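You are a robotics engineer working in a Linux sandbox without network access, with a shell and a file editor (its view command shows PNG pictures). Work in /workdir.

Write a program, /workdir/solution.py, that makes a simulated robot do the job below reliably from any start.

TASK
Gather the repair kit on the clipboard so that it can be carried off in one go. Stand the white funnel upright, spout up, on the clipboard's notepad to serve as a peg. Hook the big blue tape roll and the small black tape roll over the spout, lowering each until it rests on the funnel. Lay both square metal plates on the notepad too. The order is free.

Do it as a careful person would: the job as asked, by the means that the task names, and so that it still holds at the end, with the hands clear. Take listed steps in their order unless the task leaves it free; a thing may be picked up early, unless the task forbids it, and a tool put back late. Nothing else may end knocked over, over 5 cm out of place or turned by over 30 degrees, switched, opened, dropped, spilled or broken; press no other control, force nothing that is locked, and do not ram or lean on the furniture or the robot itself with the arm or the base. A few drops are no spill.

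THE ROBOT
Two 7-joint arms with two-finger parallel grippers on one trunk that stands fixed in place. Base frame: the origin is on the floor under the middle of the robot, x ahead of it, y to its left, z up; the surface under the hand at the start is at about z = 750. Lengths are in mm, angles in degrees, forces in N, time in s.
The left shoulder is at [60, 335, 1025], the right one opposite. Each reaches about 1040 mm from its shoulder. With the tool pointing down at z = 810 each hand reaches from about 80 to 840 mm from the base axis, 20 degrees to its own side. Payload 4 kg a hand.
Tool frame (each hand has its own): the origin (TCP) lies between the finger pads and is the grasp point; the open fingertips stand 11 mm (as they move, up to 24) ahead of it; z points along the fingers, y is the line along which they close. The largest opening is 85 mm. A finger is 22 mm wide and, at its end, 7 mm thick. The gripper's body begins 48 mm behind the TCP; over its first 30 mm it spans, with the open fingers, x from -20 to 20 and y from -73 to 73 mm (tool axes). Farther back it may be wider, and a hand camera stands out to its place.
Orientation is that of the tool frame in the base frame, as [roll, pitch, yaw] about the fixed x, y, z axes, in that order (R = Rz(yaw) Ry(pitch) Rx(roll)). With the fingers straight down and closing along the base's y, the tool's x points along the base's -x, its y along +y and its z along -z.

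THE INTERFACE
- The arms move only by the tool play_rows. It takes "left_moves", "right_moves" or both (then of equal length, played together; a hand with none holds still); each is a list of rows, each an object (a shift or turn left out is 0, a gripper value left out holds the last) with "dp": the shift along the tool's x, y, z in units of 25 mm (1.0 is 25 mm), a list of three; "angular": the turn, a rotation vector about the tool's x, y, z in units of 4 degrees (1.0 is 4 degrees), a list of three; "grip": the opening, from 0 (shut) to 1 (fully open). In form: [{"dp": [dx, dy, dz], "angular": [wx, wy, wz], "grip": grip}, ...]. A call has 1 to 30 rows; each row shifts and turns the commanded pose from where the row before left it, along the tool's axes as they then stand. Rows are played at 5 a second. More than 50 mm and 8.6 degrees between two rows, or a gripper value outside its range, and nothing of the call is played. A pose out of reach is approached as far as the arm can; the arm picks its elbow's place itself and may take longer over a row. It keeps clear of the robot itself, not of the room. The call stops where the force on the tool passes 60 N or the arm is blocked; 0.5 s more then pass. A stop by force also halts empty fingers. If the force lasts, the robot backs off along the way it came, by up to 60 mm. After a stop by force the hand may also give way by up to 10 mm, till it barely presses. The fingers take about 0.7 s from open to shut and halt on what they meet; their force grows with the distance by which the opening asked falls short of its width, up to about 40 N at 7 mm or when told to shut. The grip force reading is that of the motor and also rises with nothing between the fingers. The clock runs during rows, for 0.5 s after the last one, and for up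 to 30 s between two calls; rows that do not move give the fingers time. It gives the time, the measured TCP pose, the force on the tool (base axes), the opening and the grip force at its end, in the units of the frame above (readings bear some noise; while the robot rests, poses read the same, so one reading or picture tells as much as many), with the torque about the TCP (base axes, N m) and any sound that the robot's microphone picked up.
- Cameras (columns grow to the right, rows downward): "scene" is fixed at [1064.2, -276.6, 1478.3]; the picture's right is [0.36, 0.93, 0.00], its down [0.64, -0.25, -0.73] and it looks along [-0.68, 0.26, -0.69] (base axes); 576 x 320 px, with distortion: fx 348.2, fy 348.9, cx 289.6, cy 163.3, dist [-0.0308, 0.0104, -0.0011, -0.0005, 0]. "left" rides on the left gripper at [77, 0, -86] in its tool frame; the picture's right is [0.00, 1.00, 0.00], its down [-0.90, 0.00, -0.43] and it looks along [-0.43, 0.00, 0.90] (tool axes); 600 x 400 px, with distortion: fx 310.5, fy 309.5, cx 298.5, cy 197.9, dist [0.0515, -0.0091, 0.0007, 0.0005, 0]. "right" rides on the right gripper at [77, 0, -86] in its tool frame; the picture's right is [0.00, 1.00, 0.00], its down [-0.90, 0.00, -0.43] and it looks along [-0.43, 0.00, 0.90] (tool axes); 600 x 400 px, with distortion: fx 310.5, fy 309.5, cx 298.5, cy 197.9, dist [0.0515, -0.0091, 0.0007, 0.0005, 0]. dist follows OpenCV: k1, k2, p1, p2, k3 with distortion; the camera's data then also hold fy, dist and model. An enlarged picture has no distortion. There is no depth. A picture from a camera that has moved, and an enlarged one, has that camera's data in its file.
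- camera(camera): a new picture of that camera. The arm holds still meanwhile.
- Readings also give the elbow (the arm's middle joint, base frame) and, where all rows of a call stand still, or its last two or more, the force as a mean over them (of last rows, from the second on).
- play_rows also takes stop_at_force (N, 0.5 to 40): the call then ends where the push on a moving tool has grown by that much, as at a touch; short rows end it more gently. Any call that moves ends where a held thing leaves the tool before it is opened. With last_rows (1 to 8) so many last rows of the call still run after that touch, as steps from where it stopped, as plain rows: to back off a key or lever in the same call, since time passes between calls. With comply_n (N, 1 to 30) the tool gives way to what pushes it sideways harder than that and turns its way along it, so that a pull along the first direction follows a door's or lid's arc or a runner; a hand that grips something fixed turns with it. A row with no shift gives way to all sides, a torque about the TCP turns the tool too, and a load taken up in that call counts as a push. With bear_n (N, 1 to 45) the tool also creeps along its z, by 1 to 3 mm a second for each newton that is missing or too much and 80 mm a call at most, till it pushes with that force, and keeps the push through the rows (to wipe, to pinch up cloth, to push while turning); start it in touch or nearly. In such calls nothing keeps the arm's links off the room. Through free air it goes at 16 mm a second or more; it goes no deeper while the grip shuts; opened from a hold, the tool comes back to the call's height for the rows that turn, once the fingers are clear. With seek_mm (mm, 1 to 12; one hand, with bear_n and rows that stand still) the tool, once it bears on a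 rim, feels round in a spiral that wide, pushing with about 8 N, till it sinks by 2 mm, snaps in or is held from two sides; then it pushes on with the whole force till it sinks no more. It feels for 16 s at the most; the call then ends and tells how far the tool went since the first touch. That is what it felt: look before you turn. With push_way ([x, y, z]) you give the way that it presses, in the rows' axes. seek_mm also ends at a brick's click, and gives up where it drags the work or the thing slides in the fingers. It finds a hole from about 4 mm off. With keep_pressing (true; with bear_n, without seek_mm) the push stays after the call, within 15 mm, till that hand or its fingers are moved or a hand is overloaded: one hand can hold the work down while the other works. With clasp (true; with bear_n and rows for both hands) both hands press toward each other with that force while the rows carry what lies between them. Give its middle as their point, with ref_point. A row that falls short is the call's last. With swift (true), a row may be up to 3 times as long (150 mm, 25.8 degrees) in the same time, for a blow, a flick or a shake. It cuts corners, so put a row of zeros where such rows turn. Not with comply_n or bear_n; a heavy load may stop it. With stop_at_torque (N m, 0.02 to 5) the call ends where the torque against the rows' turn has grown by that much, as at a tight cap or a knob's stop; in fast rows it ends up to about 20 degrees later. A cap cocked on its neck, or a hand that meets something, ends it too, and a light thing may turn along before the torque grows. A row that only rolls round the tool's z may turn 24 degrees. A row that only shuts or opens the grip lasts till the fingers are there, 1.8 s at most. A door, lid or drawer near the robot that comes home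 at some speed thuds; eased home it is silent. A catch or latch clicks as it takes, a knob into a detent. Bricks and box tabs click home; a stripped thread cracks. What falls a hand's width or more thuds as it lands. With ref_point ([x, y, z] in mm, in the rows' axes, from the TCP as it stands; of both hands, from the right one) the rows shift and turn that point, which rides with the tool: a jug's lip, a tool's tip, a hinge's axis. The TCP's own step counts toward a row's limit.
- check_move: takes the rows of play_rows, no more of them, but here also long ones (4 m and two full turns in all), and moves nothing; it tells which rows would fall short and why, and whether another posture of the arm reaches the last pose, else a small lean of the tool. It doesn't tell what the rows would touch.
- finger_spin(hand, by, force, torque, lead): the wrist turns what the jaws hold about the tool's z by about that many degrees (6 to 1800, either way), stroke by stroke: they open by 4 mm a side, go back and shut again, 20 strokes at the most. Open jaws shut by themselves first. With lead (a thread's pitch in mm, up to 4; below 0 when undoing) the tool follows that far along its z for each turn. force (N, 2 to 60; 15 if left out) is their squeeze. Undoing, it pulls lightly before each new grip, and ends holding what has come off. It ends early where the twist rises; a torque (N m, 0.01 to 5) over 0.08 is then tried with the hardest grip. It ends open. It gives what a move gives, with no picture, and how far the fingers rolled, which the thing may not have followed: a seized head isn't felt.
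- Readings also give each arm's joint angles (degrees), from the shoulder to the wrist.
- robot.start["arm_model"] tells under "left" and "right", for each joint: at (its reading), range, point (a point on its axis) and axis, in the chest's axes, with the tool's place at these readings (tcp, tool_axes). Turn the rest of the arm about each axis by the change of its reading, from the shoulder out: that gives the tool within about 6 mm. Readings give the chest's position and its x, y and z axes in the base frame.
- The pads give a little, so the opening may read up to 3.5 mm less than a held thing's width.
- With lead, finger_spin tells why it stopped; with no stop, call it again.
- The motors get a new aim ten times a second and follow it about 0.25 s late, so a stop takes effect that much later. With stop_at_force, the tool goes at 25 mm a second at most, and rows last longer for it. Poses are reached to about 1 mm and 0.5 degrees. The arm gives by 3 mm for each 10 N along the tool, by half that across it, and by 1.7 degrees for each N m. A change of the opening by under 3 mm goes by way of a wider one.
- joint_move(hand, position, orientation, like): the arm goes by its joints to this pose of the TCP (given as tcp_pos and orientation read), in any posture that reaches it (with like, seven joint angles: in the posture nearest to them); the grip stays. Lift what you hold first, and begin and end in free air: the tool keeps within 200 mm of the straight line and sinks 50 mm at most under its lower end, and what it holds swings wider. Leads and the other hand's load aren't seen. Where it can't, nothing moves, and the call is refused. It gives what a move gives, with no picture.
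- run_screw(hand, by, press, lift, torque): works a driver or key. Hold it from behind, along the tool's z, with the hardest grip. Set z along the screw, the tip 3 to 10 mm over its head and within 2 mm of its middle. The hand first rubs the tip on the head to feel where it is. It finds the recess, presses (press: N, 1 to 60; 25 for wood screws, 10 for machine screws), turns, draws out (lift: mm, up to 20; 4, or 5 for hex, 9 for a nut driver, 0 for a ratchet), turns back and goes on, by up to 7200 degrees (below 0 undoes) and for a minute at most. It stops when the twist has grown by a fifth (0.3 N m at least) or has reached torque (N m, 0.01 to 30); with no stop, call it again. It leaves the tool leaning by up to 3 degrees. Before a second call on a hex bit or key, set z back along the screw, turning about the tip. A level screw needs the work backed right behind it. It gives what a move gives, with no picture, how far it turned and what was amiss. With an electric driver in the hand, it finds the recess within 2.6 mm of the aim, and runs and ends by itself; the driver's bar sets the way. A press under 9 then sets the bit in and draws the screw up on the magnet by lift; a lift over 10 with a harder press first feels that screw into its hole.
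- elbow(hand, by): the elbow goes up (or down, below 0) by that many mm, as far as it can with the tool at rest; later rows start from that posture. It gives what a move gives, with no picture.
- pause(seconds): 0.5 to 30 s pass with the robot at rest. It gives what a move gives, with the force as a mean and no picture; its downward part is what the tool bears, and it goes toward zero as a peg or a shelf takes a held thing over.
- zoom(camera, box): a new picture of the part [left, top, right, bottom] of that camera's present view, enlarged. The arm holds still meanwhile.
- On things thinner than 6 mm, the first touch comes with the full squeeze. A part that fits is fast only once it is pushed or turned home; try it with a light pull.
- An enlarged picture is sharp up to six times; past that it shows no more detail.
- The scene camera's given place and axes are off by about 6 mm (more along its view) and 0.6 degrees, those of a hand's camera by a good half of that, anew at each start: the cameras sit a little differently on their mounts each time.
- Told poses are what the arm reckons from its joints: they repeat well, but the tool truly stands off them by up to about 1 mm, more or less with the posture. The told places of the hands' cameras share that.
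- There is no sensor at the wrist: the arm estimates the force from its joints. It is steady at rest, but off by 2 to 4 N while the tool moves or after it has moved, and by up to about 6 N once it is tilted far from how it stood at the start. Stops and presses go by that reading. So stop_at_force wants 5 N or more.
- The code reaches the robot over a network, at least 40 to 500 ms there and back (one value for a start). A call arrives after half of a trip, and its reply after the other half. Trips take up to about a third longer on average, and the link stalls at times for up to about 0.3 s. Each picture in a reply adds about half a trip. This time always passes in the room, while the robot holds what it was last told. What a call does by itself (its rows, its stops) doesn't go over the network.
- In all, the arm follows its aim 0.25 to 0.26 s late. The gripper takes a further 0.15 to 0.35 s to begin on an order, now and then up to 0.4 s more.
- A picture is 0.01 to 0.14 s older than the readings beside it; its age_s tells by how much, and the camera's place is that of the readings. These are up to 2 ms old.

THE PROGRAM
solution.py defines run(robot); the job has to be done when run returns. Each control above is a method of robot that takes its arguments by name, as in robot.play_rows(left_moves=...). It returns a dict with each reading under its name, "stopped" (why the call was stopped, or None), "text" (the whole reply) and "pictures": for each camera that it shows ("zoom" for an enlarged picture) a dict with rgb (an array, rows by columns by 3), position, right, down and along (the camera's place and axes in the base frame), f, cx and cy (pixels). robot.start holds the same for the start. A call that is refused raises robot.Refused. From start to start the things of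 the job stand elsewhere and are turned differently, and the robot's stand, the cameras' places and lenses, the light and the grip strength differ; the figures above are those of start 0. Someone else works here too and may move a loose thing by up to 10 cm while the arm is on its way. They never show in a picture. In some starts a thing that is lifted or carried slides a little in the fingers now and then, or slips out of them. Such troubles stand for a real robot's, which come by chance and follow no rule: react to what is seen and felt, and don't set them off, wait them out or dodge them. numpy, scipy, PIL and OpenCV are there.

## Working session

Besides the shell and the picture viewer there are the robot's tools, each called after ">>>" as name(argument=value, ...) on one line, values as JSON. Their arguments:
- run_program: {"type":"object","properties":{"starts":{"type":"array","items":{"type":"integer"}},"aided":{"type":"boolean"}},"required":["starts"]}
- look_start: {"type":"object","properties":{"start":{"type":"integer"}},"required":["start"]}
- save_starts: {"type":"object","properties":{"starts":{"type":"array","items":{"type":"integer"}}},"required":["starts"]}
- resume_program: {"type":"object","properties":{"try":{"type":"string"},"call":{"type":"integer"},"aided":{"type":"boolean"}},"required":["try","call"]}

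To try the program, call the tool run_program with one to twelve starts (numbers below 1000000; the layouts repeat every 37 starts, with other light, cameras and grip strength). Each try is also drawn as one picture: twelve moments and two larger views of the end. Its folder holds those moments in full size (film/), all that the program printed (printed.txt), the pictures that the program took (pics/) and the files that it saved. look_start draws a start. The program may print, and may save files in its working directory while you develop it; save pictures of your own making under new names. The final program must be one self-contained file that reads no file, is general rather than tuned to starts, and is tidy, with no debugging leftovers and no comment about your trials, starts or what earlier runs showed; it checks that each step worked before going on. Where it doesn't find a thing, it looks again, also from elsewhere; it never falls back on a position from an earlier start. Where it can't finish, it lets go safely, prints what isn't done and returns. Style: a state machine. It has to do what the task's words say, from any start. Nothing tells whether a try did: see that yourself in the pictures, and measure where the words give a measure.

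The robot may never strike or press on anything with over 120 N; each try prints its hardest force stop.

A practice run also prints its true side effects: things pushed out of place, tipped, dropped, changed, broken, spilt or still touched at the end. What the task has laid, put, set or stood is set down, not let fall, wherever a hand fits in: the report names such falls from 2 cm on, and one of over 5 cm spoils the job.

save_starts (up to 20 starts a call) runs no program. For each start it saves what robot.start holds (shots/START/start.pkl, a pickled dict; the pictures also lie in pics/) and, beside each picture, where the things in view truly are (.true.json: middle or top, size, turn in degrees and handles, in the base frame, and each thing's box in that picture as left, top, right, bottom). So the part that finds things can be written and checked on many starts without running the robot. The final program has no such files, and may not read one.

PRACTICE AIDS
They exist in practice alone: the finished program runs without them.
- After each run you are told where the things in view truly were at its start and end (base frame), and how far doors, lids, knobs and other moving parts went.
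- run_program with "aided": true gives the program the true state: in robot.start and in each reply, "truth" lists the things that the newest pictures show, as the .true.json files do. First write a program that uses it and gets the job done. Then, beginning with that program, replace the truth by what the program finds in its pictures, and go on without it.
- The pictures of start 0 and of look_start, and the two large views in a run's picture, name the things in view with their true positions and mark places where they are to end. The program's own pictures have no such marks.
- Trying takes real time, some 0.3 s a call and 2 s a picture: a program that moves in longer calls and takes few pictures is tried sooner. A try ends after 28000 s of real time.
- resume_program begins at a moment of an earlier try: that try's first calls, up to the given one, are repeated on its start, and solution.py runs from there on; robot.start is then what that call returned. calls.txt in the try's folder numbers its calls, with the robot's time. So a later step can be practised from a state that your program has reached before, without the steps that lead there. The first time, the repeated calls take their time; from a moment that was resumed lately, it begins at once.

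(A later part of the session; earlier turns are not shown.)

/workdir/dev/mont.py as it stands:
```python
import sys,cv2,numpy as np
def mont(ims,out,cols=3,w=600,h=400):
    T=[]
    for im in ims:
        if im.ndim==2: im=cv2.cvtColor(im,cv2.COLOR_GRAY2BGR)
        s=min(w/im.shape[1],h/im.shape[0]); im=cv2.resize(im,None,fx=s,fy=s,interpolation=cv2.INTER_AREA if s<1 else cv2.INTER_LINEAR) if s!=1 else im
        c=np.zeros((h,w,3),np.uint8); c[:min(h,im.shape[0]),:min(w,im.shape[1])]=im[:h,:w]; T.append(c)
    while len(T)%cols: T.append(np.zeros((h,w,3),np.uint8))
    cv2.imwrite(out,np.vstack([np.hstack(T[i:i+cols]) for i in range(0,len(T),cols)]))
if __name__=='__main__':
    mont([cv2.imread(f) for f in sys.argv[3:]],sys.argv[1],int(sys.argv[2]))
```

```bash
cd /workdir; grep -v -E '^(right_|chest|left_(elb|joint|ori|grip|ft))' runs/004_start0/printed.txt | cut -c1-700 | head -60; python3 dev/mont.py pics/a.png 3 $(ls runs/004_start0/pics/*.png | grep -v 000_) runs/004_start0/film/05*
```

```text
CHECK [531, -214, 790] {'stopped': None, 'text': 'left hand would fall short: row 4 (row 4: the arm would meet the other arm; short by 22.0 mm and 0.0 degrees; another posture of the arm reaches the last pose)', 'left hand would fall short': 'row 4 (row 4: the arm would meet the other arm; short by 22.0 mm and 0.0 degrees; another posture of the arm reaches the last pose)', 'pictures': {}}
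CHECK [560, -240, 790] {'stopped': None, 'text': 'left hand would fall short: row 4 (row 4: joint 4 at its end (1 is at the shoulder); short by 35.0 mm and 0.0 degrees; no clear posture reaches the last pose from here; it does with the tool turned by [-30.0, -2.0, 0.0] degrees about the base axes)', 'left hand would fall short': 'row 4 (row 4: joint 4 at its end (1 is at the shoulder); short by 35.0 mm and 0.0 degrees; no clear posture reaches the last pose from here; it does with the tool turned by [-30.0, -2.0, 0.0] degrees about the base axes)', 'pictures': {}}
CHECK [450, 200, 790] {'stopped': None, 'text': 'left hand would fall short: row 4 (row 4: joint 6, 7 at its end (1 is at the shoulder); short by 36.0 mm and 13.0 degrees; another posture of the arm reaches the last pose)', 'left hand would fall short': 'row 4 (row 4: joint 6, 7 at its end (1 is at the shoulder); short by 36.0 mm and 13.0 degrees; another posture of the arm reaches the last pose)', 'pictures': {}}
CHECK [450, 100, 790] {'stopped': None, 'text': 'every row is in reach', 'every row is in reach': '', 'pictures': {}}
go right [ 430 -300 1050] err [-0.4  0.   0.1] [ 0.1 -0.3 -0.1] None [0.4, 0.3, -0.6] 85.3 [-50.1, 32.6, -87.8, 94.4, 33.0, 85.0, 139.6] 1.6
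go left [ 450  150 1000] err [-0.8 -0.6 -0.6] [-0.3 -0.1 -0.1] None [0.3, -0.4, 0.4] 85.3 [11.7, 20.3, -18.0, 91.6, 6.5, 69.5, 58.9] 4.7
go right [ 450 -130 1100] err [0.8 0.  1.1] [-0.1 -0.1  0.3] None [0.1, -0.4, -1.2] 85.3 [-2.3, 23.2, -46.4, 74.4, 16.6, 89.2, 17.9] 8.6
go right [ 450 -130 1100] err [ 0.  -0.2 -1.2] [-0.1 -0.2 -0.2] None [0.1, -0.7, -0.3] 85.3 [14.8, 18.3, -17.4, 75.7, 5.2, 86.8, -121.6] 13.1
go right [ 450 -130 1130] err [ 1.3 -0.4  0.4] [ 0.12 -0.1   0.34] None [-2.8, -0.8, -1.3] 85.3 [-25.2, 19.1, -17.8, 102.7, -59.0, 81.1, -60.3] 15.8
grip 0.22 18.4 0.1 [0.4, 0.0, -0.5] [449.3, 149.4, 999.8] None 18.0
grip 0.73 61.9 0.1 [0.4, 0.0, -0.4] [449.3, 149.4, 999.7] None 20.3
grip 0 0.0 32.8 [0.1, -0.1, -0.4] [449.3, 149.4, 999.7] None 22.4
grip 1 85.3 0.0 [0.2, -0.2, -0.5] [449.3, 149.4, 999.8] None 24.8
go left [ 450  150 1000] err [ 0.3  0.4 -0.4] [ 0.3 -0.4 -0.1] None [-0.4, 1.1, 0.0] 85.3 [-2.2, 23.2, -38.3, 91.7, 15.0, 69.9, 141.1] 28.0
go right [ 450 -200 1100] err [ 0.  -0.3  0. ] [0.2 0.  0. ] None [0.5, 0.2, 1.0] 85.3 [6.6, 14.1, -15.5, 80.8, 3.9, 85.4, -112.1] 30.9
[450.3, 150.5, 999.6] [-179.7, 0.4, -179.9]
[450.3, 150.5, 999.6] [-179.7, 0.4, -179.9]
[450.3, 150.5, 999.6] [-179.7, 0.4, -179.9]
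go left [560  60 800] err [-0.7 -0.2 -1. ] [-0.4  0.3 -0.1] None [-0.7, 0.3, 0.0] 85.3 [13.4, 53.4, -29.1, 76.9, 27.9, 57.3, 131.9] 35.5
[559.9, 60.1, 799.8] [179.7, -0.1, -179.9]
[559.6, 60.1, 799.5] [179.7, -0.1, -179.9]
[559.7, 60.1, 799.5] [179.7, -0.1, -179.9]
go left [560  60 800] err [-0.3 -0.1  0.7] [0.2 0.3 0.4] None [-0.3, 0.0, -0.7] 85.3 [12.8, 53.2, -29.6, 77.2, 27.8, 57.0, 132.7] 40.0
go left [560  60 800] err [-0.2  0.1 -0.4] [-0.1 -0.4 -0.1] None [-0.5, -0.4, -0.6] 85.3 [13.3, 52.9, -29.1, 77.8, 28.2, 56.2, 131.6] 40.8
go left [560  60 800] err [-0.1  0.1 -0.4] [ 0.2  0.3 -0.1] None [-0.7, -0.3, -0.8] 85.3 [12.8, 53.3, -29.5, 77.2, 27.7, 56.8, 132.3] 41.8
go left [560  61 800] err [0.5 0.  0.4] [-0.3  0.1 -0.1] None [-0.4, -0.1, -1.5] 85.3 [13.2, 53.2, -29.2, 77.1, 28.0, 57.1, 132.0] 42.6
go left [560  60 750] err [ 0.8  1.  11.7] [-0.1 -0.3 -0.1] stopped in row 23 (left hand): the force on the tool changed by as much as was asked; the commanded pose now lies on the row's line, as far along as the tool got [-0.7, 1.5, 0.7] 85.3 [14.2, 56.0, -26.7, 78.8, 28.6, 51.8, 131.4] 48.0
time_s: 48.0
left_tcp_pos: [560.8, 61.0, 761.7]
left_contact_force: [-0.7, 1.5, 0.7]
left_finger_gap: 85.3
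left joints allow a turn about the tool's z of: [60.0, -360.0]
stopped in row 23 (left hand): the force on the tool changed by as much as was asked; the commanded pose now lies on the row's line, as far along as the tool got
time_s: 49.7
left_tcp_pos: [560.8, 60.8, 761.8]
left_contact_force: [-0.4, 1.2, 0.0]
left_mean force: [-0.48, 1.15, 0.12]
left_finger_gap: 85.3
go left [560  60 800] err [-0.2  0.7 -0.7] [0.3 0.  0. ] None [0.5, -0.3, -0.9] 85.3 [13.2, 52.8, -28.5, 77.7, 27.0, 56.0, 132.7] 50.5
grip 0 0.0 30.3 [0.1, -0.2, -0.2] [559.8, 60.6, 799.5] None 52.4
go left [560  60 750] err [ 0.4  0.1 24.8] [ 0.2 -0.  -0.1] stopped in row 7 (left hand): the force on the tool changed by as much as was asked; the commanded pose now lies on the row's line, as far along as the tool got [-0.5, 0.3, 1.2] 0.0 [13.6, 55.0, -27.7, 78.4, 28.1, 53.3, 131.9] 54.7
time_s: 54.7
left_tcp_pos: [560.4, 60.1, 774.8]
left_contact_force: [-0.5, 0.3, 1.2]
left_finger_gap: 0.0
go left [560  60 800] err [-0.4 -0.3 -0.6] [-0.2  0.1  0.2] None [-0.7, -0.2, -1.0] 0.0 [13.6, 53.0, -28.6, 77.3, 27.4, 56.6, 132.6] 55.6
grip 0.5 42.8 0.1 [-0.9, -0.6, -0.9] [559.7, 59.6, 799.8] None 57.1
go left [560  60 750] err [-0.1 -0.6 22.9] [0.  0.  0.2] stopped in row 12 (left hand): the force on the tool changed by as much as was asked; the commanded pose now lies on the row's line, as far along as the tool got [-0.7, 0.9, 0.6] 42.5 [13.8, 55.3, -27.8, 78.2, 28.5, 53.5, 131.7] 60.2
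go left [560  60 800] err [-1.1  0.4 -0.2] [-0.1 -0.   0.2] None [-0.3, 0.2, -1.2] 42.5 [13.3, 52.9, -28.8, 77.7, 27.6, 56.4, 132.4] 61.0
grip 0.75 63.7 0.1 [-0.3, 0.6, -0.5] [559.4, 60.2, 800.0] None 62.5
go left [560  60 750] err [-0.3  0.6 18.9] [-0.  -0.   0.2] stopped in row 13 (left hand): the force on the tool changed by as much as was asked; the commanded pose now lies on the row's line, as far along as the tool got [-0.2, 0.2, 1.3] 63.7 [13.6, 55.6, -27.9, 78.5, 28.9, 53.0, 131.5] 66.2
go left [560  60 800] err [ 0.1 -0.1  0. ] [ 0.  -0.1  0.3] None [-0.2, 1.1, 0.0] 63.7 [13.3, 53.0, -29.1, 77.4, 27.9, 56.5, 132.3] 67.0
grip 0.93 79.6 0.0 [-0.6, 1.0, -0.3] [559.8, 59.9, 800.1] None 68.3
go left [560  60 750] err [-0.1 -0.4 13.9] [-0.   0.  -0.3] stopped in row 15 (left hand): the force on the tool changed by as much as was asked; the commanded pose now lies on the row's line, as far along as the tool got [-0.7, 0.2, 1.5] 79.6 [13.8, 56.1, -27.8, 78.5, 29.2, 52.5, 130.7] 72.1
go left [ 434  152 1058] err [-0.4  1.2 -0.5] [0.3 0.  0.1] None [-0.5, -0.2, -2.6] 79.6 [-4.8, 19.1, -41.5, 86.4, 12.5, 79.2, 142.6] 74.6
```

View /workdir/pics/a.png

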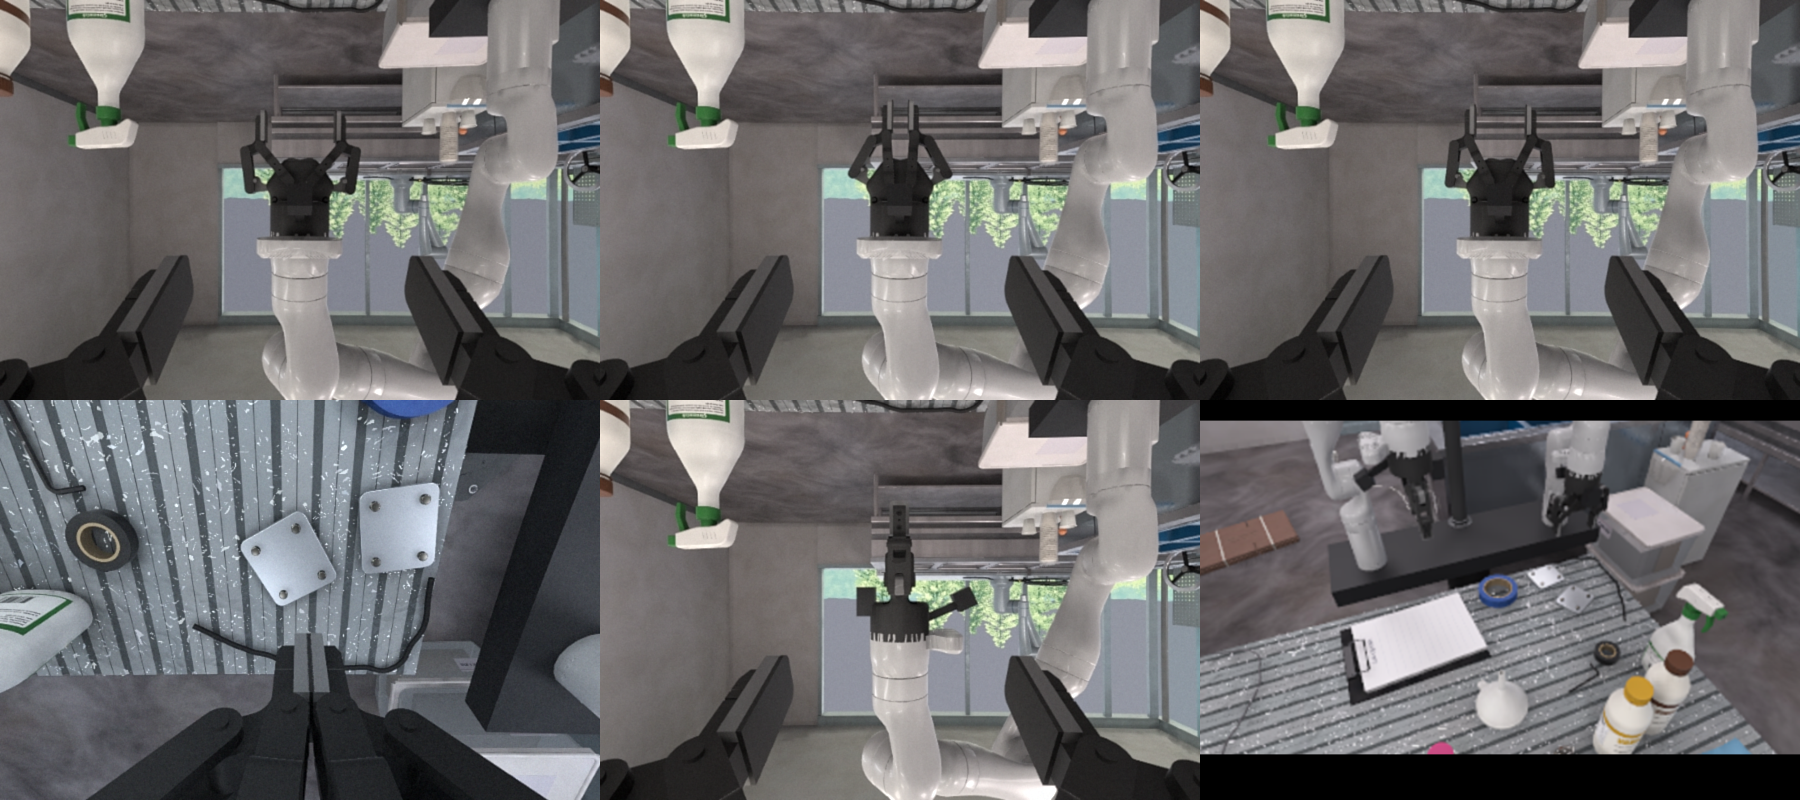

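```bash
cd /workdir; cat > dev/p1_geom.py <<'E'
"""Gather the repair kit on the clipboard's notepad.

The hand cameras are calibrated on the table's texture, the things are found by
fitting their outlines to the pictures, and a state machine moves them one at a
time, looking before every grasp and after every release.
Lengths are in mm, angles in degrees, and places in the robot's base frame.
"""
import itertools

import cv2
import numpy as np
from scipy import ndimage
from scipy.optimize import least_squares
from scipy.spatial.transform import Rotation

HANDS = ("left", "right")
SIDE = {"left": 1, "right": -1}
UP = np.array([0.0, 0.0, 1.0])
FINGERS_DOWN = np.diag([-1.0, 1.0, -1.0])
NOMINAL_TABLE = 750.0
FULL_GAP = 85.0


# ------------------------------------------------------------------ geometry

def turn(axis, degrees):
    return Rotation.from_euler(axis, degrees, degrees=True).as_matrix()


def from_rotvec(degrees):
    return cv2.Rodrigues(np.radians(np.asarray(degrees, float)))[0]


def to_rotvec(matrix):
    return Rotation.from_matrix(matrix).as_rotvec(degrees=True)


def norm(vectors):
    return np.linalg.norm(vectors, axis=-1)


def unit(vectors):
    return vectors / np.maximum(norm(vectors), 1e-9)[..., None]


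def wrap(degrees):
    return (degrees + 180.0) % 360.0 - 180.0


def heading(vector):
    return np.degrees(np.arctan2(vector[1], vector[0]))


def angle_between(a, b):
    return np.degrees(np.arccos(np.clip(unit(a) @ unit(b), -1.0, 1.0)))


def shortest_turn(a, b):
    return from_rotvec(unit(np.cross(a, b)) * angle_between(a, b))


def circle(radius, z, count):
    angles = np.arange(count) * 2 * np.pi / count
    return np.column_stack([radius * np.cos(angles), radius * np.sin(angles), np.full(count, float(z))])


def box_points(xs, ys, zs, step):
    """Points on the surface of a box, at most `step` apart."""
    axes = [np.linspace(lo, hi, int(np.ceil(abs(hi - lo) / step)) + 1) for lo, hi in (xs, ys, zs)]
    grid = np.stack(np.meshgrid(*axes, indexing="ij"), -1)
    surface = np.ones(grid.shape[:3], bool)
    surface[1:-1, 1:-1, 1:-1] = False
    return grid[surface]


class Pose:
    """A rigid placement: position `p` and rotation `R`."""

    def __init__(self, p, R=None):
        self.p = np.array(p, float)
        self.R = np.eye(3) if R is None else R

    def __matmul__(self, other):
        return Pose(self.apply(other.p), self.R @ other.R)

    def apply(self, points):
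        return np.asarray(points, float) @ self.R.T + self.p

    def inverse(self):
        return Pose(-self.p @ self.R, self.R.T)

    def shifted(self, shift):
        return Pose(self.p + shift, self.R)

    def raised(self, height):
        return self.shifted(UP * height)

    def nudged(self, change):
        """Shifted and turned by six numbers given in the pose's own axes."""
        return self @ Pose(change[:3], from_rotvec(change[3:6]))

    @property
    def axis(self):
        return self.R[:, 2]

    @property
    def tilt(self):
        return angle_between(self.axis, UP)


def tool_rotation(yaw, lean=0.0):
    """Fingers down, turned by `yaw`, then leant about the line along which they close."""
    return turn("z", yaw) @ FINGERS_DOWN @ turn("y", lean)


E
cat > dev/p2_arm.py <<'E'
# ---------------------------------------------------------------------- arms

class Setback(Exception):
    """A step did not work; the state machine recovers and tries again."""


def tip_length(gap):
    """How far the fingertips stand ahead of the TCP at an opening."""
    return float(np.interp(gap, [0, 18, 42, 64, 80, 85], [24.2, 24.0, 22.3, 18.3, 13.2, 11.2]))


class Arm:
    """One arm: its readings, what it can reach, and its moves."""

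    UPPER_ARM, FOREARM, WRIST_TO_TCP = 421.0, 314.0, 310.0

    def __init__(self, robot, hand, readings):
        self.robot, self.hand, self.readings = robot, hand, readings
        self.side = SIDE[hand]
        self.shoulder = np.array([60.0, 332.0 * self.side, 1025.0])

    @property
    def pose(self):
        angles = self.readings[self.hand + "_orientation"]
        return Pose(self.readings[self.hand + "_tcp_pos"], turn("xyz", angles))

    @property
    def gap(self):
        return self.readings[self.hand + "_finger_gap"]

    def wrist(self, pose):
        return pose.p - self.WRIST_TO_TCP * pose.axis - self.shoulder

    def split(self, pose):
        """The wrist's roll from mid-range, the yaw unwrapped within that range, and the lean."""
        level = shortest_turn(pose.axis, -UP) @ pose.R
        middle = heading(self.wrist(pose)) + 180.0 - 20.0 * self.side
        roll = wrap(heading(-level[:, 0]) - middle)
        return roll, middle + roll, to_rotvec(level.T @ pose.R)

    def line(self, start, goal, step=45.0):
        """Poses along a straight way that never rolls the wrist through its stop."""
        (_, yaw0, lean0), (_, yaw1, lean1) = self.split(start), self.split(goal)
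        if abs(wrap(yaw1 - yaw0)) < 15:
            yaw1 = yaw0 + wrap(yaw1 - yaw0)
        angle = abs(yaw1 - yaw0) + norm(lean1 - lean0)
        count = int(max(norm(goal.p - start.p) / step, angle / 8.0)) + 1
        return [Pose(start.p + t * (goal.p - start.p),
                     tool_rotation(yaw0 + t * (yaw1 - yaw0)) @ from_rotvec(lean0 + t * (lean1 - lean0)))
                for t in np.arange(1, count + 1) / count]

    def rows(self, path):
        steps = [a.inverse() @ b for a, b in zip([self.pose] + path, path)]
        return [{"dp": (s.p / 25.0).tolist(), "angular": (to_rotvec(s.R) / 4.0).tolist()} for s in steps]


E
cat > dev/rec.py <<'E'


# ---- dev recorder
import pickle as _pk, time as _tm
class _Rec:
    def __init__(s,robot):
        s._r=robot; s.start=robot.start; s.Refused=robot.Refused; s.log=[('start',{},s._pack(robot.start))]
    def _pack(s,r):
        r=dict(r); r.pop('text',None)
        r['pictures']={c:{**p,'rgb':cv2.imencode('.png',p['rgb'])[1]} for c,p in r.get('pictures',{}).items()}
        return r
    def __getattr__(s,n):
        f=getattr(s._r,n)
        def g(**k):
            r=f(**k); s.log.append((n,k,s._pack(r))); return r
        return g
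_run=run
def run(robot):
    r=_Rec(robot)
    try: _run(r)
    finally: _pk.dump(r.log,open('log.pkl','wb'))
E
cat dev/p1_geom.py dev/p2_arm.py > solution.py; cat >> solution.py <<'E'
SURVEY=[(340,245,1090,15,10),(470,155,1090,80,25),(570,245,1090,170,20),(450,275,1070,250,0)]
def run(robot):
    rd=dict(robot.start)
    arms={h:Arm(robot,h,rd) for h in HANDS}
    for x,y,z,yaw,lean in SURVEY:
        rows={}
        goals={}
        for h,a in arms.items():
            goals[h]=Pose([x,-45+a.side*y,z],tool_rotation(a.side*yaw,lean))
            rows[h]=a.rows(a.line(a.pose,goals[h]))
        n=max(map(len,rows.values()))
        rd.update(robot.play_rows(**{h+'_moves':r+[{}]*(n-len(r)) for h,r in rows.items()}))
        for h,a in arms.items():
            e=norm(a.pose.p-goals[h].p)
            if e>2.5 or rd['stopped']: print(h,e,rd['stopped'],rd[h+'_joint angles'])
            robot.camera(camera=h)
E
cat dev/rec.py >> solution.py
```

```text
(no output)
```

>>> run_program(starts=[8,9,14,28,31,36], aided=true)

```text
start 8: the program ran to its end; ended at 18 s after 12 calls; force stops 0; side effects: none; picture: runs/005_start8/film.png
truly, at the start (base frame, mm): funnel middle [650.0, -337.0, 812.0], turned -84.0 degrees; notepad middle [438.0, -260.0, 760.0], turned 94.0 degrees; masking tape middle [363.0, 20.0, 762.0], turned 179.0 degrees; insulating tape middle [761.0, -14.0, 759.0], turned 95.0 degrees; adapter plate middle [383.0, 151.0, 757.0], turned 92.0 degrees; adapter plate middle [590.0, 292.0, 758.0], turned 16.0 degrees; clipboard middle [447.0, -275.0, 756.0], turned 92.0 degrees; clipboard clip middle [451.0, -394.0, 769.0], turned to -0.4 degrees (shut 0.0, open 45.0); spray bottle trigger middle [787.0, 250.0, 975.0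], turned to -0.0 degrees (shut 0.0, open 20.0); lid middle [830.0, 150.0, 958.0], turned 90.0 degrees; lid middle [850.0, 50.0, 958.0], turned 90.0 degrees; lid middle [780.0, -280.0, 829.0], turned 90.0 degrees; spray bottle middle [750.0, 250.0, 885.0], turned -180.0 degrees; hex key middle [690.0, 70.0, 752.0], turned 100.0 degrees; chocolate mix bottle middle [830.0, 150.0, 856.0], turned 90.0 degrees; sprinkle jar middle [780.0, -280.0, 791.0], turned 90.0 degrees
truly, at the end (base frame, mm): funnel middle [650.0, -337.0, 812.0], turned -84.0 degrees; notepad middle [438.0, -260.0, 760.0], turned 94.0 degrees; masking tape middle [363.0, 20.0, 762.0], turned 179.0 degrees; insulating tape middle [761.0, -14.0, 759.0], turned 95.0 degrees; adapter plate middle [383.0, 151.0, 757.0], turned 92.0 degrees; adapter plate middle [590.0, 292.0, 758.0], turned 16.0 degrees; clipboard clip middle [451.0, -394.0, 769.0], turned to -0.4 degrees (shut 0.0, open 45.0); clipboard middle [447.0, -275.0, 756.0], turned 92.0 degrees; black air line middle [405.0, 302.0, 753.0]; spray bottle trigger middle [787.0, 250.0, 975.0], turned to -0.0 degrees (shut 0.0, open 20.0); spray bottle middle [750.0, 250.0, 885.0], turned -180.0 degrees; lid middle [830.0, 150.0, 958.0], turned 90.0 degrees; lid middle [780.0, -280.0, 829.0], turned 90.0 degrees; hex key middle [690.0, 70.0, 752.0], turned 100.0 degrees; sprinkle jar middle [780.0, -280.0, 791.0], turned 90.0 degrees
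truly, parts that move: clipboard clip turns from 0 (shut) to 45 (open) degrees: -0.4 at the start, -0.4 to -0.4 on the way, -0.4 at the end; spray bottle trigger turns from 0 (shut) to 20 (open) degrees: -0 at the start, -0 to -0 on the way, -0 at the end

start 9: the program ran to its end; ended at 14 s after 12 calls; force stops 0; side effects: none; picture: runs/005_start9/film.png
truly, at the start (base frame, mm): funnel middle [610.0, -120.0, 812.0], turned -178.0 degrees; notepad middle [388.0, -260.0, 760.0], turned 94.0 degrees; masking tape middle [343.0, 25.0, 762.0], turned -179.0 degrees; insulating tape middle [544.0, 65.0, 759.0], turned 56.0 degrees; adapter plate middle [332.0, 141.0, 757.0], turned -1.0 degrees; adapter plate middle [370.0, 209.0, 764.0], turned 162.0 degrees; clipboard middle [397.0, -275.0, 756.0], turned 92.0 degrees; clipboard clip middle [401.0, -394.0, 769.0], turned to -0.4 degrees (shut 0.0, open 45.0); spray bottle trigger middle [737.0, 250.0, 975.0], turned to -0.0 degrees (shut 0.0, open 20.0); lid middle [730.0, -280.0, 829.0], turned 90.0 degrees; black air line middle [356.0, 302.0, 753.0]; spray bottle middle [700.0, 250.0, 885.0], turned -180.0 degrees; lid middle [780.0, 150.0, 958.0], turned 90.0 degrees; sprinkle jar middle [730.0, -280.0, 791.0], turned 90.0 degrees; hex key middle [640.0, 70.0, 752.0], turned 100.0 degrees; lid middle [800.0, 50.0, 958.0], turned 90.0 degrees
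truly, at the end (base frame, mm): funnel middle [610.0, -120.0, 812.0], turned -178.0 degrees; notepad middle [388.0, -260.0, 760.0], turned 94.0 degrees; masking tape middle [343.0, 25.0, 762.0], turned -179.0 degrees; insulating tape middle [544.0, 65.0, 759.0], turned 56.0 degrees; adapter plate middle [332.0, 141.0, 757.0], turned -1.0 degrees; adapter plate middle [370.0, 209.0, 764.0], turned 162.0 degrees; spray bottle trigger middle [737.0, 250.0, 975.0], turned to -0.0 degrees (shut 0.0, open 20.0); clipboard clip middle [401.0, -394.0, 769.0], turned to -0.4 degrees (shut 0.0, open 45.0); clipboard middle [397.0, -275.0, 756.0], turned 92.0 degrees; spray bottle middle [700.0, 250.0, 885.0], turned -180.0 degrees; black air line middle [356.0, 302.0, 753.0]; lid middle [780.0, 150.0, 958.0], turned 90.0 degrees; lid middle [730.0, -280.0, 829.0], turned 90.0 degrees; sprinkle jar middle [730.0, -280.0, 791.0], turned 90.0 degrees; hex key middle [640.0, 70.0, 752.0], turned 100.0 degrees; lid middle [800.0, 50.0, 958.0], turned 90.0 degrees
truly, parts that move: clipboard clip turns from 0 (shut) to 45 (open) degrees: -0.4 at the start, -0.4 to -0.4 on the way, -0.4 at the end; spray bottle trigger turns from 0 (shut) to 20 (open) degrees: -0 at the start, -0 to -0 on the way, -0 at the end

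start 14: the program ran to its end; ended at 9 s after 12 calls; force stops 0; side effects: none; picture: runs/005_start14/film.png
truly, at the start (base frame, mm): funnel middle [701.0, -206.0, 812.0], turned 21.0 degrees; notepad middle [438.0, -310.0, 760.0], turned 94.0 degrees; masking tape middle [430.0, -70.0, 762.0], turned 90.0 degrees; insulating tape middle [625.0, -19.0, 759.0], turned -172.0 degrees; adapter plate middle [333.0, 47.0, 757.0], turned -3.0 degrees; adapter plate middle [651.0, 160.0, 757.0], turned -161.0 degrees; clipboard clip middle [451.0, -445.0, 769.0], turned to -0.4 degrees (shut 0.0, open 45.0); clipboard middle [447.0, -325.0, 756.0], turned 92.0 degrees; black air line middle [407.0, 256.0, 753.0]; lid middle [780.0, -330.0, 829.0], turned 90.0 degrees; sprinkle jar middle [780.0, -330.0, 791.0], turned 90.0 degrees; hex key middle [690.0, 20.0, 752.0], turned 100.0 degrees; spray bottle trigger middle [787.0, 200.0, 975.0], turned to -0.0 degrees (shut 0.0, open 20.0); spray bottle middle [750.0, 200.0, 885.0], turned 180.0 degrees
truly, at the end (base frame, mm): funnel middle [701.0, -206.0, 812.0], turned 21.0 degrees; notepad middle [438.0, -310.0, 760.0], turned 94.0 degrees; masking tape middle [430.0, -70.0, 762.0], turned 90.0 degrees; insulating tape middle [625.0, -19.0, 759.0], turned -172.0 degrees; adapter plate middle [333.0, 47.0, 757.0], turned -3.0 degrees; adapter plate middle [651.0, 160.0, 757.0], turned -161.0 degrees; clipboard middle [447.0, -325.0, 756.0], turned 92.0 degrees; black air line middle [407.0, 256.0, 753.0]; clipboard clip middle [451.0, -445.0, 769.0], turned to -0.4 degrees (shut 0.0, open 45.0); spray bottle trigger middle [787.0, 200.0, 975.0], turned to -0.0 degrees (shut 0.0,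 open 20.0); spray bottle middle [750.0, 200.0, 885.0], turned 180.0 degrees; lid middle [830.0, 100.0, 958.0], turned 90.0 degrees
truly, parts that move: clipboard clip turns from 0 (shut) to 45 (open) degrees: -0.4 at the start, -0.4 to -0.4 on the way, -0.4 at the end; spray bottle trigger turns from 0 (shut) to 20 (open) degrees: -0 at the start, -0 to -0 on the way, -0 at the end
left 78.34372980653907 None [19.9, 15.2, 7.2, 83.2, -16.8, 90.6, 120.8]
right 95.65510963874331 None [56.0, 43.2, 105.9, 88.9, -40.7, 117.6, -175.5]
left 160.44927547359012 None [19.4, 14.8, 8.5, 83.8, -18.0, 88.8, 115.2]
right 181.55500543912302 None [55.8, 43.1, 105.7, 89.0, -40.8, 117.5, -175.4]
left 79.29621680761322 None [19.9, 13.4, 9.4, 85.6, -18.1, 86.6, 109.0]
right 88.20595218011081 None [56.2, 43.2, 106.5, 89.7, -41.0, 117.0, -175.9]

start 28: the program ran to its end; ended at 12 s after 12 calls; force stops 0; side effects: none; picture: runs/005_start28/film.png
truly, at the start (base frame, mm): funnel middle [770.0, -167.0, 812.0], turned -93.0 degrees; notepad middle [488.0, -260.0, 760.0], turned 94.0 degrees; masking tape middle [596.0, 97.0, 762.0], turned 33.0 degrees; insulating tape middle [714.0, -47.0, 759.0], turned 3.0 degrees; adapter plate middle [438.0, 127.0, 757.0], turned -61.0 degrees; adapter plate middle [517.0, 118.0, 776.0], turned -74.0 degrees; black air line middle [455.0, 302.0, 753.0]; clipboard middle [497.0, -275.0, 756.0], turned 92.0 degrees; clipboard clip middle [501.0, -394.0, 769.0], turned to -0.4 degrees (shut 0.0, open 45.0); hex key middle [740.0, 70.0, 752.0], turned 100.0 degrees; spray bottle trigger middle [837.0, 250.0, 975.0], turned to -0.0 degrees (shut 0.0, open 20.0); spray bottle middle [800.0, 250.0, 885.0], turned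 -180.0 degrees; lid middle [880.0, 150.0, 958.0], turned 90.0 degrees; lid middle [830.0, -280.0, 829.0], turned 90.0 degrees
truly, at the end (base frame, mm): funnel middle [770.0, -167.0, 812.0], turned -93.0 degrees; notepad middle [488.0, -260.0, 760.0], turned 94.0 degrees; masking tape middle [596.0, 97.0, 762.0], turned 33.0 degrees; insulating tape middle [714.0, -47.0, 759.0], turned 3.0 degrees; adapter plate middle [438.0, 127.0, 757.0], turned -61.0 degrees; adapter plate middle [517.0, 118.0, 776.0], turned -74.0 degrees; clipboard clip middle [501.0, -394.0, 769.0], turned to -0.4 degrees (shut 0.0, open 45.0); clipboard middle [497.0, -275.0, 756.0], turned 92.0 degrees; black air line middle [455.0, 302.0, 753.0]; spray bottle trigger middle [837.0, 250.0, 975.0], turned to -0.0 degrees (shut 0.0, open 20.0); spray bottle middle [800.0, 250.0, 885.0], turned -180.0 degrees; lid middle [830.0, -280.0, 829.0], turned 90.0 degrees
truly, parts that move: clipboard clip turns from 0 (shut) to 45 (open) degrees: -0.4 at the start, -0.4 to -0.4 on the way, -0.4 at the end; spray bottle trigger turns from 0 (shut) to 20 (open) degrees: -0 at the start, -0 to -0 on the way, -0 at the end

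start 31: the program ran to its end; ended at 14 s after 12 calls; force stops 0; side effects: none; picture: runs/005_start31/film.png
truly, at the start (base frame, mm): funnel middle [685.0, -120.0, 812.0], turned -119.0 degrees; notepad middle [438.0, -260.0, 760.0], turned 94.0 degrees; masking tape middle [512.0, -19.0, 762.0], turned -76.0 degrees; insulating tape middle [605.0, 156.0, 759.0], turned -174.0 degrees; adapter plate middle [456.0, 142.0, 757.0], turned -102.0 degrees; adapter plate middle [331.0, 165.0, 760.0], turned -94.0 degrees; spray bottle trigger middle [787.0, 250.0, 975.0], turned to -0.0 degrees (shut 0.0, open 20.0); spray bottle middle [750.0, 250.0, 885.0], turned 180.0 degrees; lid middle [830.0, 150.0, 958.0], turned 90.0 degrees; black air line middle [405.0, 301.0, 753.0]; hex key middle [690.0, 70.0, 752.0], turned 100.0 degrees; clipboard middle [447.0, -275.0, 756.0], turned 92.0 degrees; lid middle [850.0, 50.0, 958.0], turned 90.0 degrees; chocolate mix bottle middle [830.0, 150.0, 856.0], turned 90.0 degrees; clipboard clip middle [451.0, -395.0, 769.0], turned to -0.4 degrees (shut 0.0, open 45.0); vanilla mix bottle middle [850.0, 50.0, 856.0], turned 90.0 degrees
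truly, at the end (base frame, mm): funnel middle [685.0, -120.0, 812.0], turned -119.0 degrees; notepad middle [438.0, -260.0, 760.0], turned 94.0 degrees; masking tape middle [512.0, -19.0, 762.0], turned -76.0 degrees; insulating tape middle [605.0, 156.0, 759.0], turned -174.0 degrees; adapter plate middle [456.0, 142.0, 757.0], turned -102.0 degrees; adapter plate middle [331.0, 165.0, 760.0], turned -94.0 degrees; clipboard clip middle [451.0, -395.0, 769.0], turned to -0.4 degrees (shut 0.0, open 45.0); clipboard middle [447.0, -275.0, 756.0], turned 92.0 degrees; black air line middle [405.0, 301.0, 753.0]; spray bottle trigger middle [787.0, 250.0, 975.0], turned to -0.0 degrees (shut 0.0, open 20.0); spray bottle middle [750.0, 250.0, 885.0], turned 180.0 degrees; lid middle [830.0, 150.0, 958.0], turned 90.0 degrees; lid middle [780.0, -280.0, 829.0], turned 90.0 degrees; hex key middle [690.0, 70.0, 752.0], turned 100.0 degrees; sprinkle jar middle [780.0, -280.0, 791.0], turned 90.0 degrees
truly, parts that move: spray bottle trigger turns from 0 (shut) to 20 (open) degrees: -0 at the start, -0 to -0 on the way, -0 at the end; clipboard clip turns from 0 (shut) to 45 (open) degrees: -0.4 at the start, -0.4 to -0.4 on the way, -0.4 at the end

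start 36: the program ran to its end; ended at 13 s after 12 calls; force stops 0; side effects: none; picture: runs/005_start36/film.png
truly, at the start (base frame, mm): funnel middle [670.0, -191.0, 812.0], turned 91.0 degrees; notepad middle [438.0, -260.0, 760.0], turned 94.0 degrees; masking tape middle [569.0, 13.0, 762.0], turned 69.0 degrees; insulating tape middle [605.0, 149.0, 759.0], turned 162.0 degrees; adapter plate middle [355.0, 5.0, 757.0], turned 47.0 degrees; adapter plate middle [423.0, 299.0, 761.0], turned -34.0 degrees; clipboard middle [447.0, -275.0, 756.0], turned 92.0 degrees; clipboard clip middle [451.0, -394.0, 769.0], turned to -0.4 degrees (shut 0.0, open 45.0); spray bottle trigger middle [787.0, 250.0, 975.0], turned to -0.0 degrees (shut 0.0, open 20.0); black air line middle [405.0, 302.0, 753.0]; lid middle [830.0, 150.0, 958.0], turned 90.0 degrees; spray bottle middle [750.0, 250.0, 885.0], turned -180.0 degrees; lid middle [850.0, 50.0, 958.0], turned 90.0 degrees; hex key middle [690.0, 70.0, 752.0], turned 100.0 degrees
truly, at the end (base frame, mm): funnel middle [670.0, -191.0, 812.0], turned 91.0 degrees; notepad middle [438.0, -260.0, 760.0], turned 94.0 degrees; masking tape middle [569.0, 13.0, 762.0], turned 69.0 degrees; insulating tape middle [605.0, 149.0, 759.0], turned 162.0 degrees; adapter plate middle [355.0, 5.0, 757.0], turned 47.0 degrees; adapter plate middle [423.0, 299.0, 761.0], turned -34.0 degrees; clipboard clip middle [451.0, -394.0, 769.0], turned to -0.4 degrees (shut 0.0, open 45.0); clipboard middle [447.0, -275.0, 756.0], turned 92.0 degrees; black air line middle [405.0, 302.0, 753.0]; spray bottle trigger middle [787.0, 250.0, 975.0], turned to -0.0 degrees (shut 0.0, open 20.0); spray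 bottle middle [750.0, 250.0, 885.0], turned -180.0 degrees; lid middle [830.0, 150.0, 958.0], turned 90.0 degrees; lid middle [780.0, -280.0, 829.0], turned 90.0 degrees; hex key middle [690.0, 70.0, 752.0], turned 100.0 degrees; sprinkle jar middle [780.0, -280.0, 791.0], turned 90.0 degrees
truly, parts that move: clipboard clip turns from 0 (shut) to 45 (open) degrees: -0.4 at the start, -0.4 to -0.4 on the way, -0.4 at the end; spray bottle trigger turns from 0 (shut) to 20 (open) degrees: -0 at the start, -0 to -0 on the way, -0 at the end
```

```bash
cd /workdir; cat > dev/ld.py <<'E'
import pickle,cv2,numpy as np,glob
def load(d):
    L=pickle.load(open(d+'/log.pkl','rb'))
    for n,k,r in L:
        for p in r.get('pictures',{}).values(): p['rgb']=cv2.imdecode(p['rgb'],1)
    return L
def truths(L,upto=None):
    T={}
    for n,k,r in L[:upto]:
        tr=r.get('truth') or []
        if isinstance(tr,dict): tr=tr['things']
        for t in tr: T[(t['name'],tuple(np.round(np.array(t['centre'])/20)))]=t
    return list(T.values())
E
python3 -c "
import pickle,sys
sys.path.insert(0,'dev')
from ld import *
from mont import mont
for s in range(40):
    d=pickle.load(open(f'shots/{s}/start.pkl','rb'))
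    for h in ['left','right']:
        j=d[h+'_joint angles']
        if j[6]<100 or j[6]>165 or j[5]<30 or abs(j[2])>90: print(s,h,d[h+'_tcp_pos'],j)
L=load('runs/005_start28')
for n,k,r in L:
    if 'left_joint angles' in r: print(r['left_joint angles'],r['right_joint angles'])
print(type(L[2][2]['truth']), L[2][2].keys())
mont([p['rgb'][:,:,::-1] for n,k,r in L[1:] for p in r['pictures'].values()],'pics/a.png',4,450,300)
"
```

```text
14 right [482.4, -400.9, 1056.7] [28.3, 21.5, 55.3, 86.2, -17.7, 81.5, -152.3]
22 right [471.6, -405.4, 1022.9] [39.1, 31.7, 79.5, 93.0, -31.4, 81.9, -136.4]
[6.9, 23.1, -33.7, 84.1, 12.9, 76.6, 138.5] [-39.5, 34.2, -83.7, 81.2, 34.0, 93.7, 139.7]
[-8.5, 7.0, -31.2, 92.9, -2.6, 88.6, 142.4] [-60.4, 25.5, -93.4, 94.7, 17.9, 93.6, 130.3]
[-2.7, 20.5, -21.5, 80.3, -17.6, 78.5, 85.9] [-38.6, 29.4, -63.8, 81.5, 1.6, 79.8, 78.7]
[13.7, 15.1, -1.7, 84.0, 2.2, 60.7, -5.9] [-23.1, 16.2, -34.9, 85.9, 10.2, 60.6, -2.5]
[23.5, 12.6, 11.3, 87.8, -2.1, 79.9, -82.2] [-15.2, 12.4, -20.6, 88.9, 4.4, 79.5, -75.8]
<class 'list'> dict_keys(['stopped', 'taken', 'truth', 'pictures'])
```

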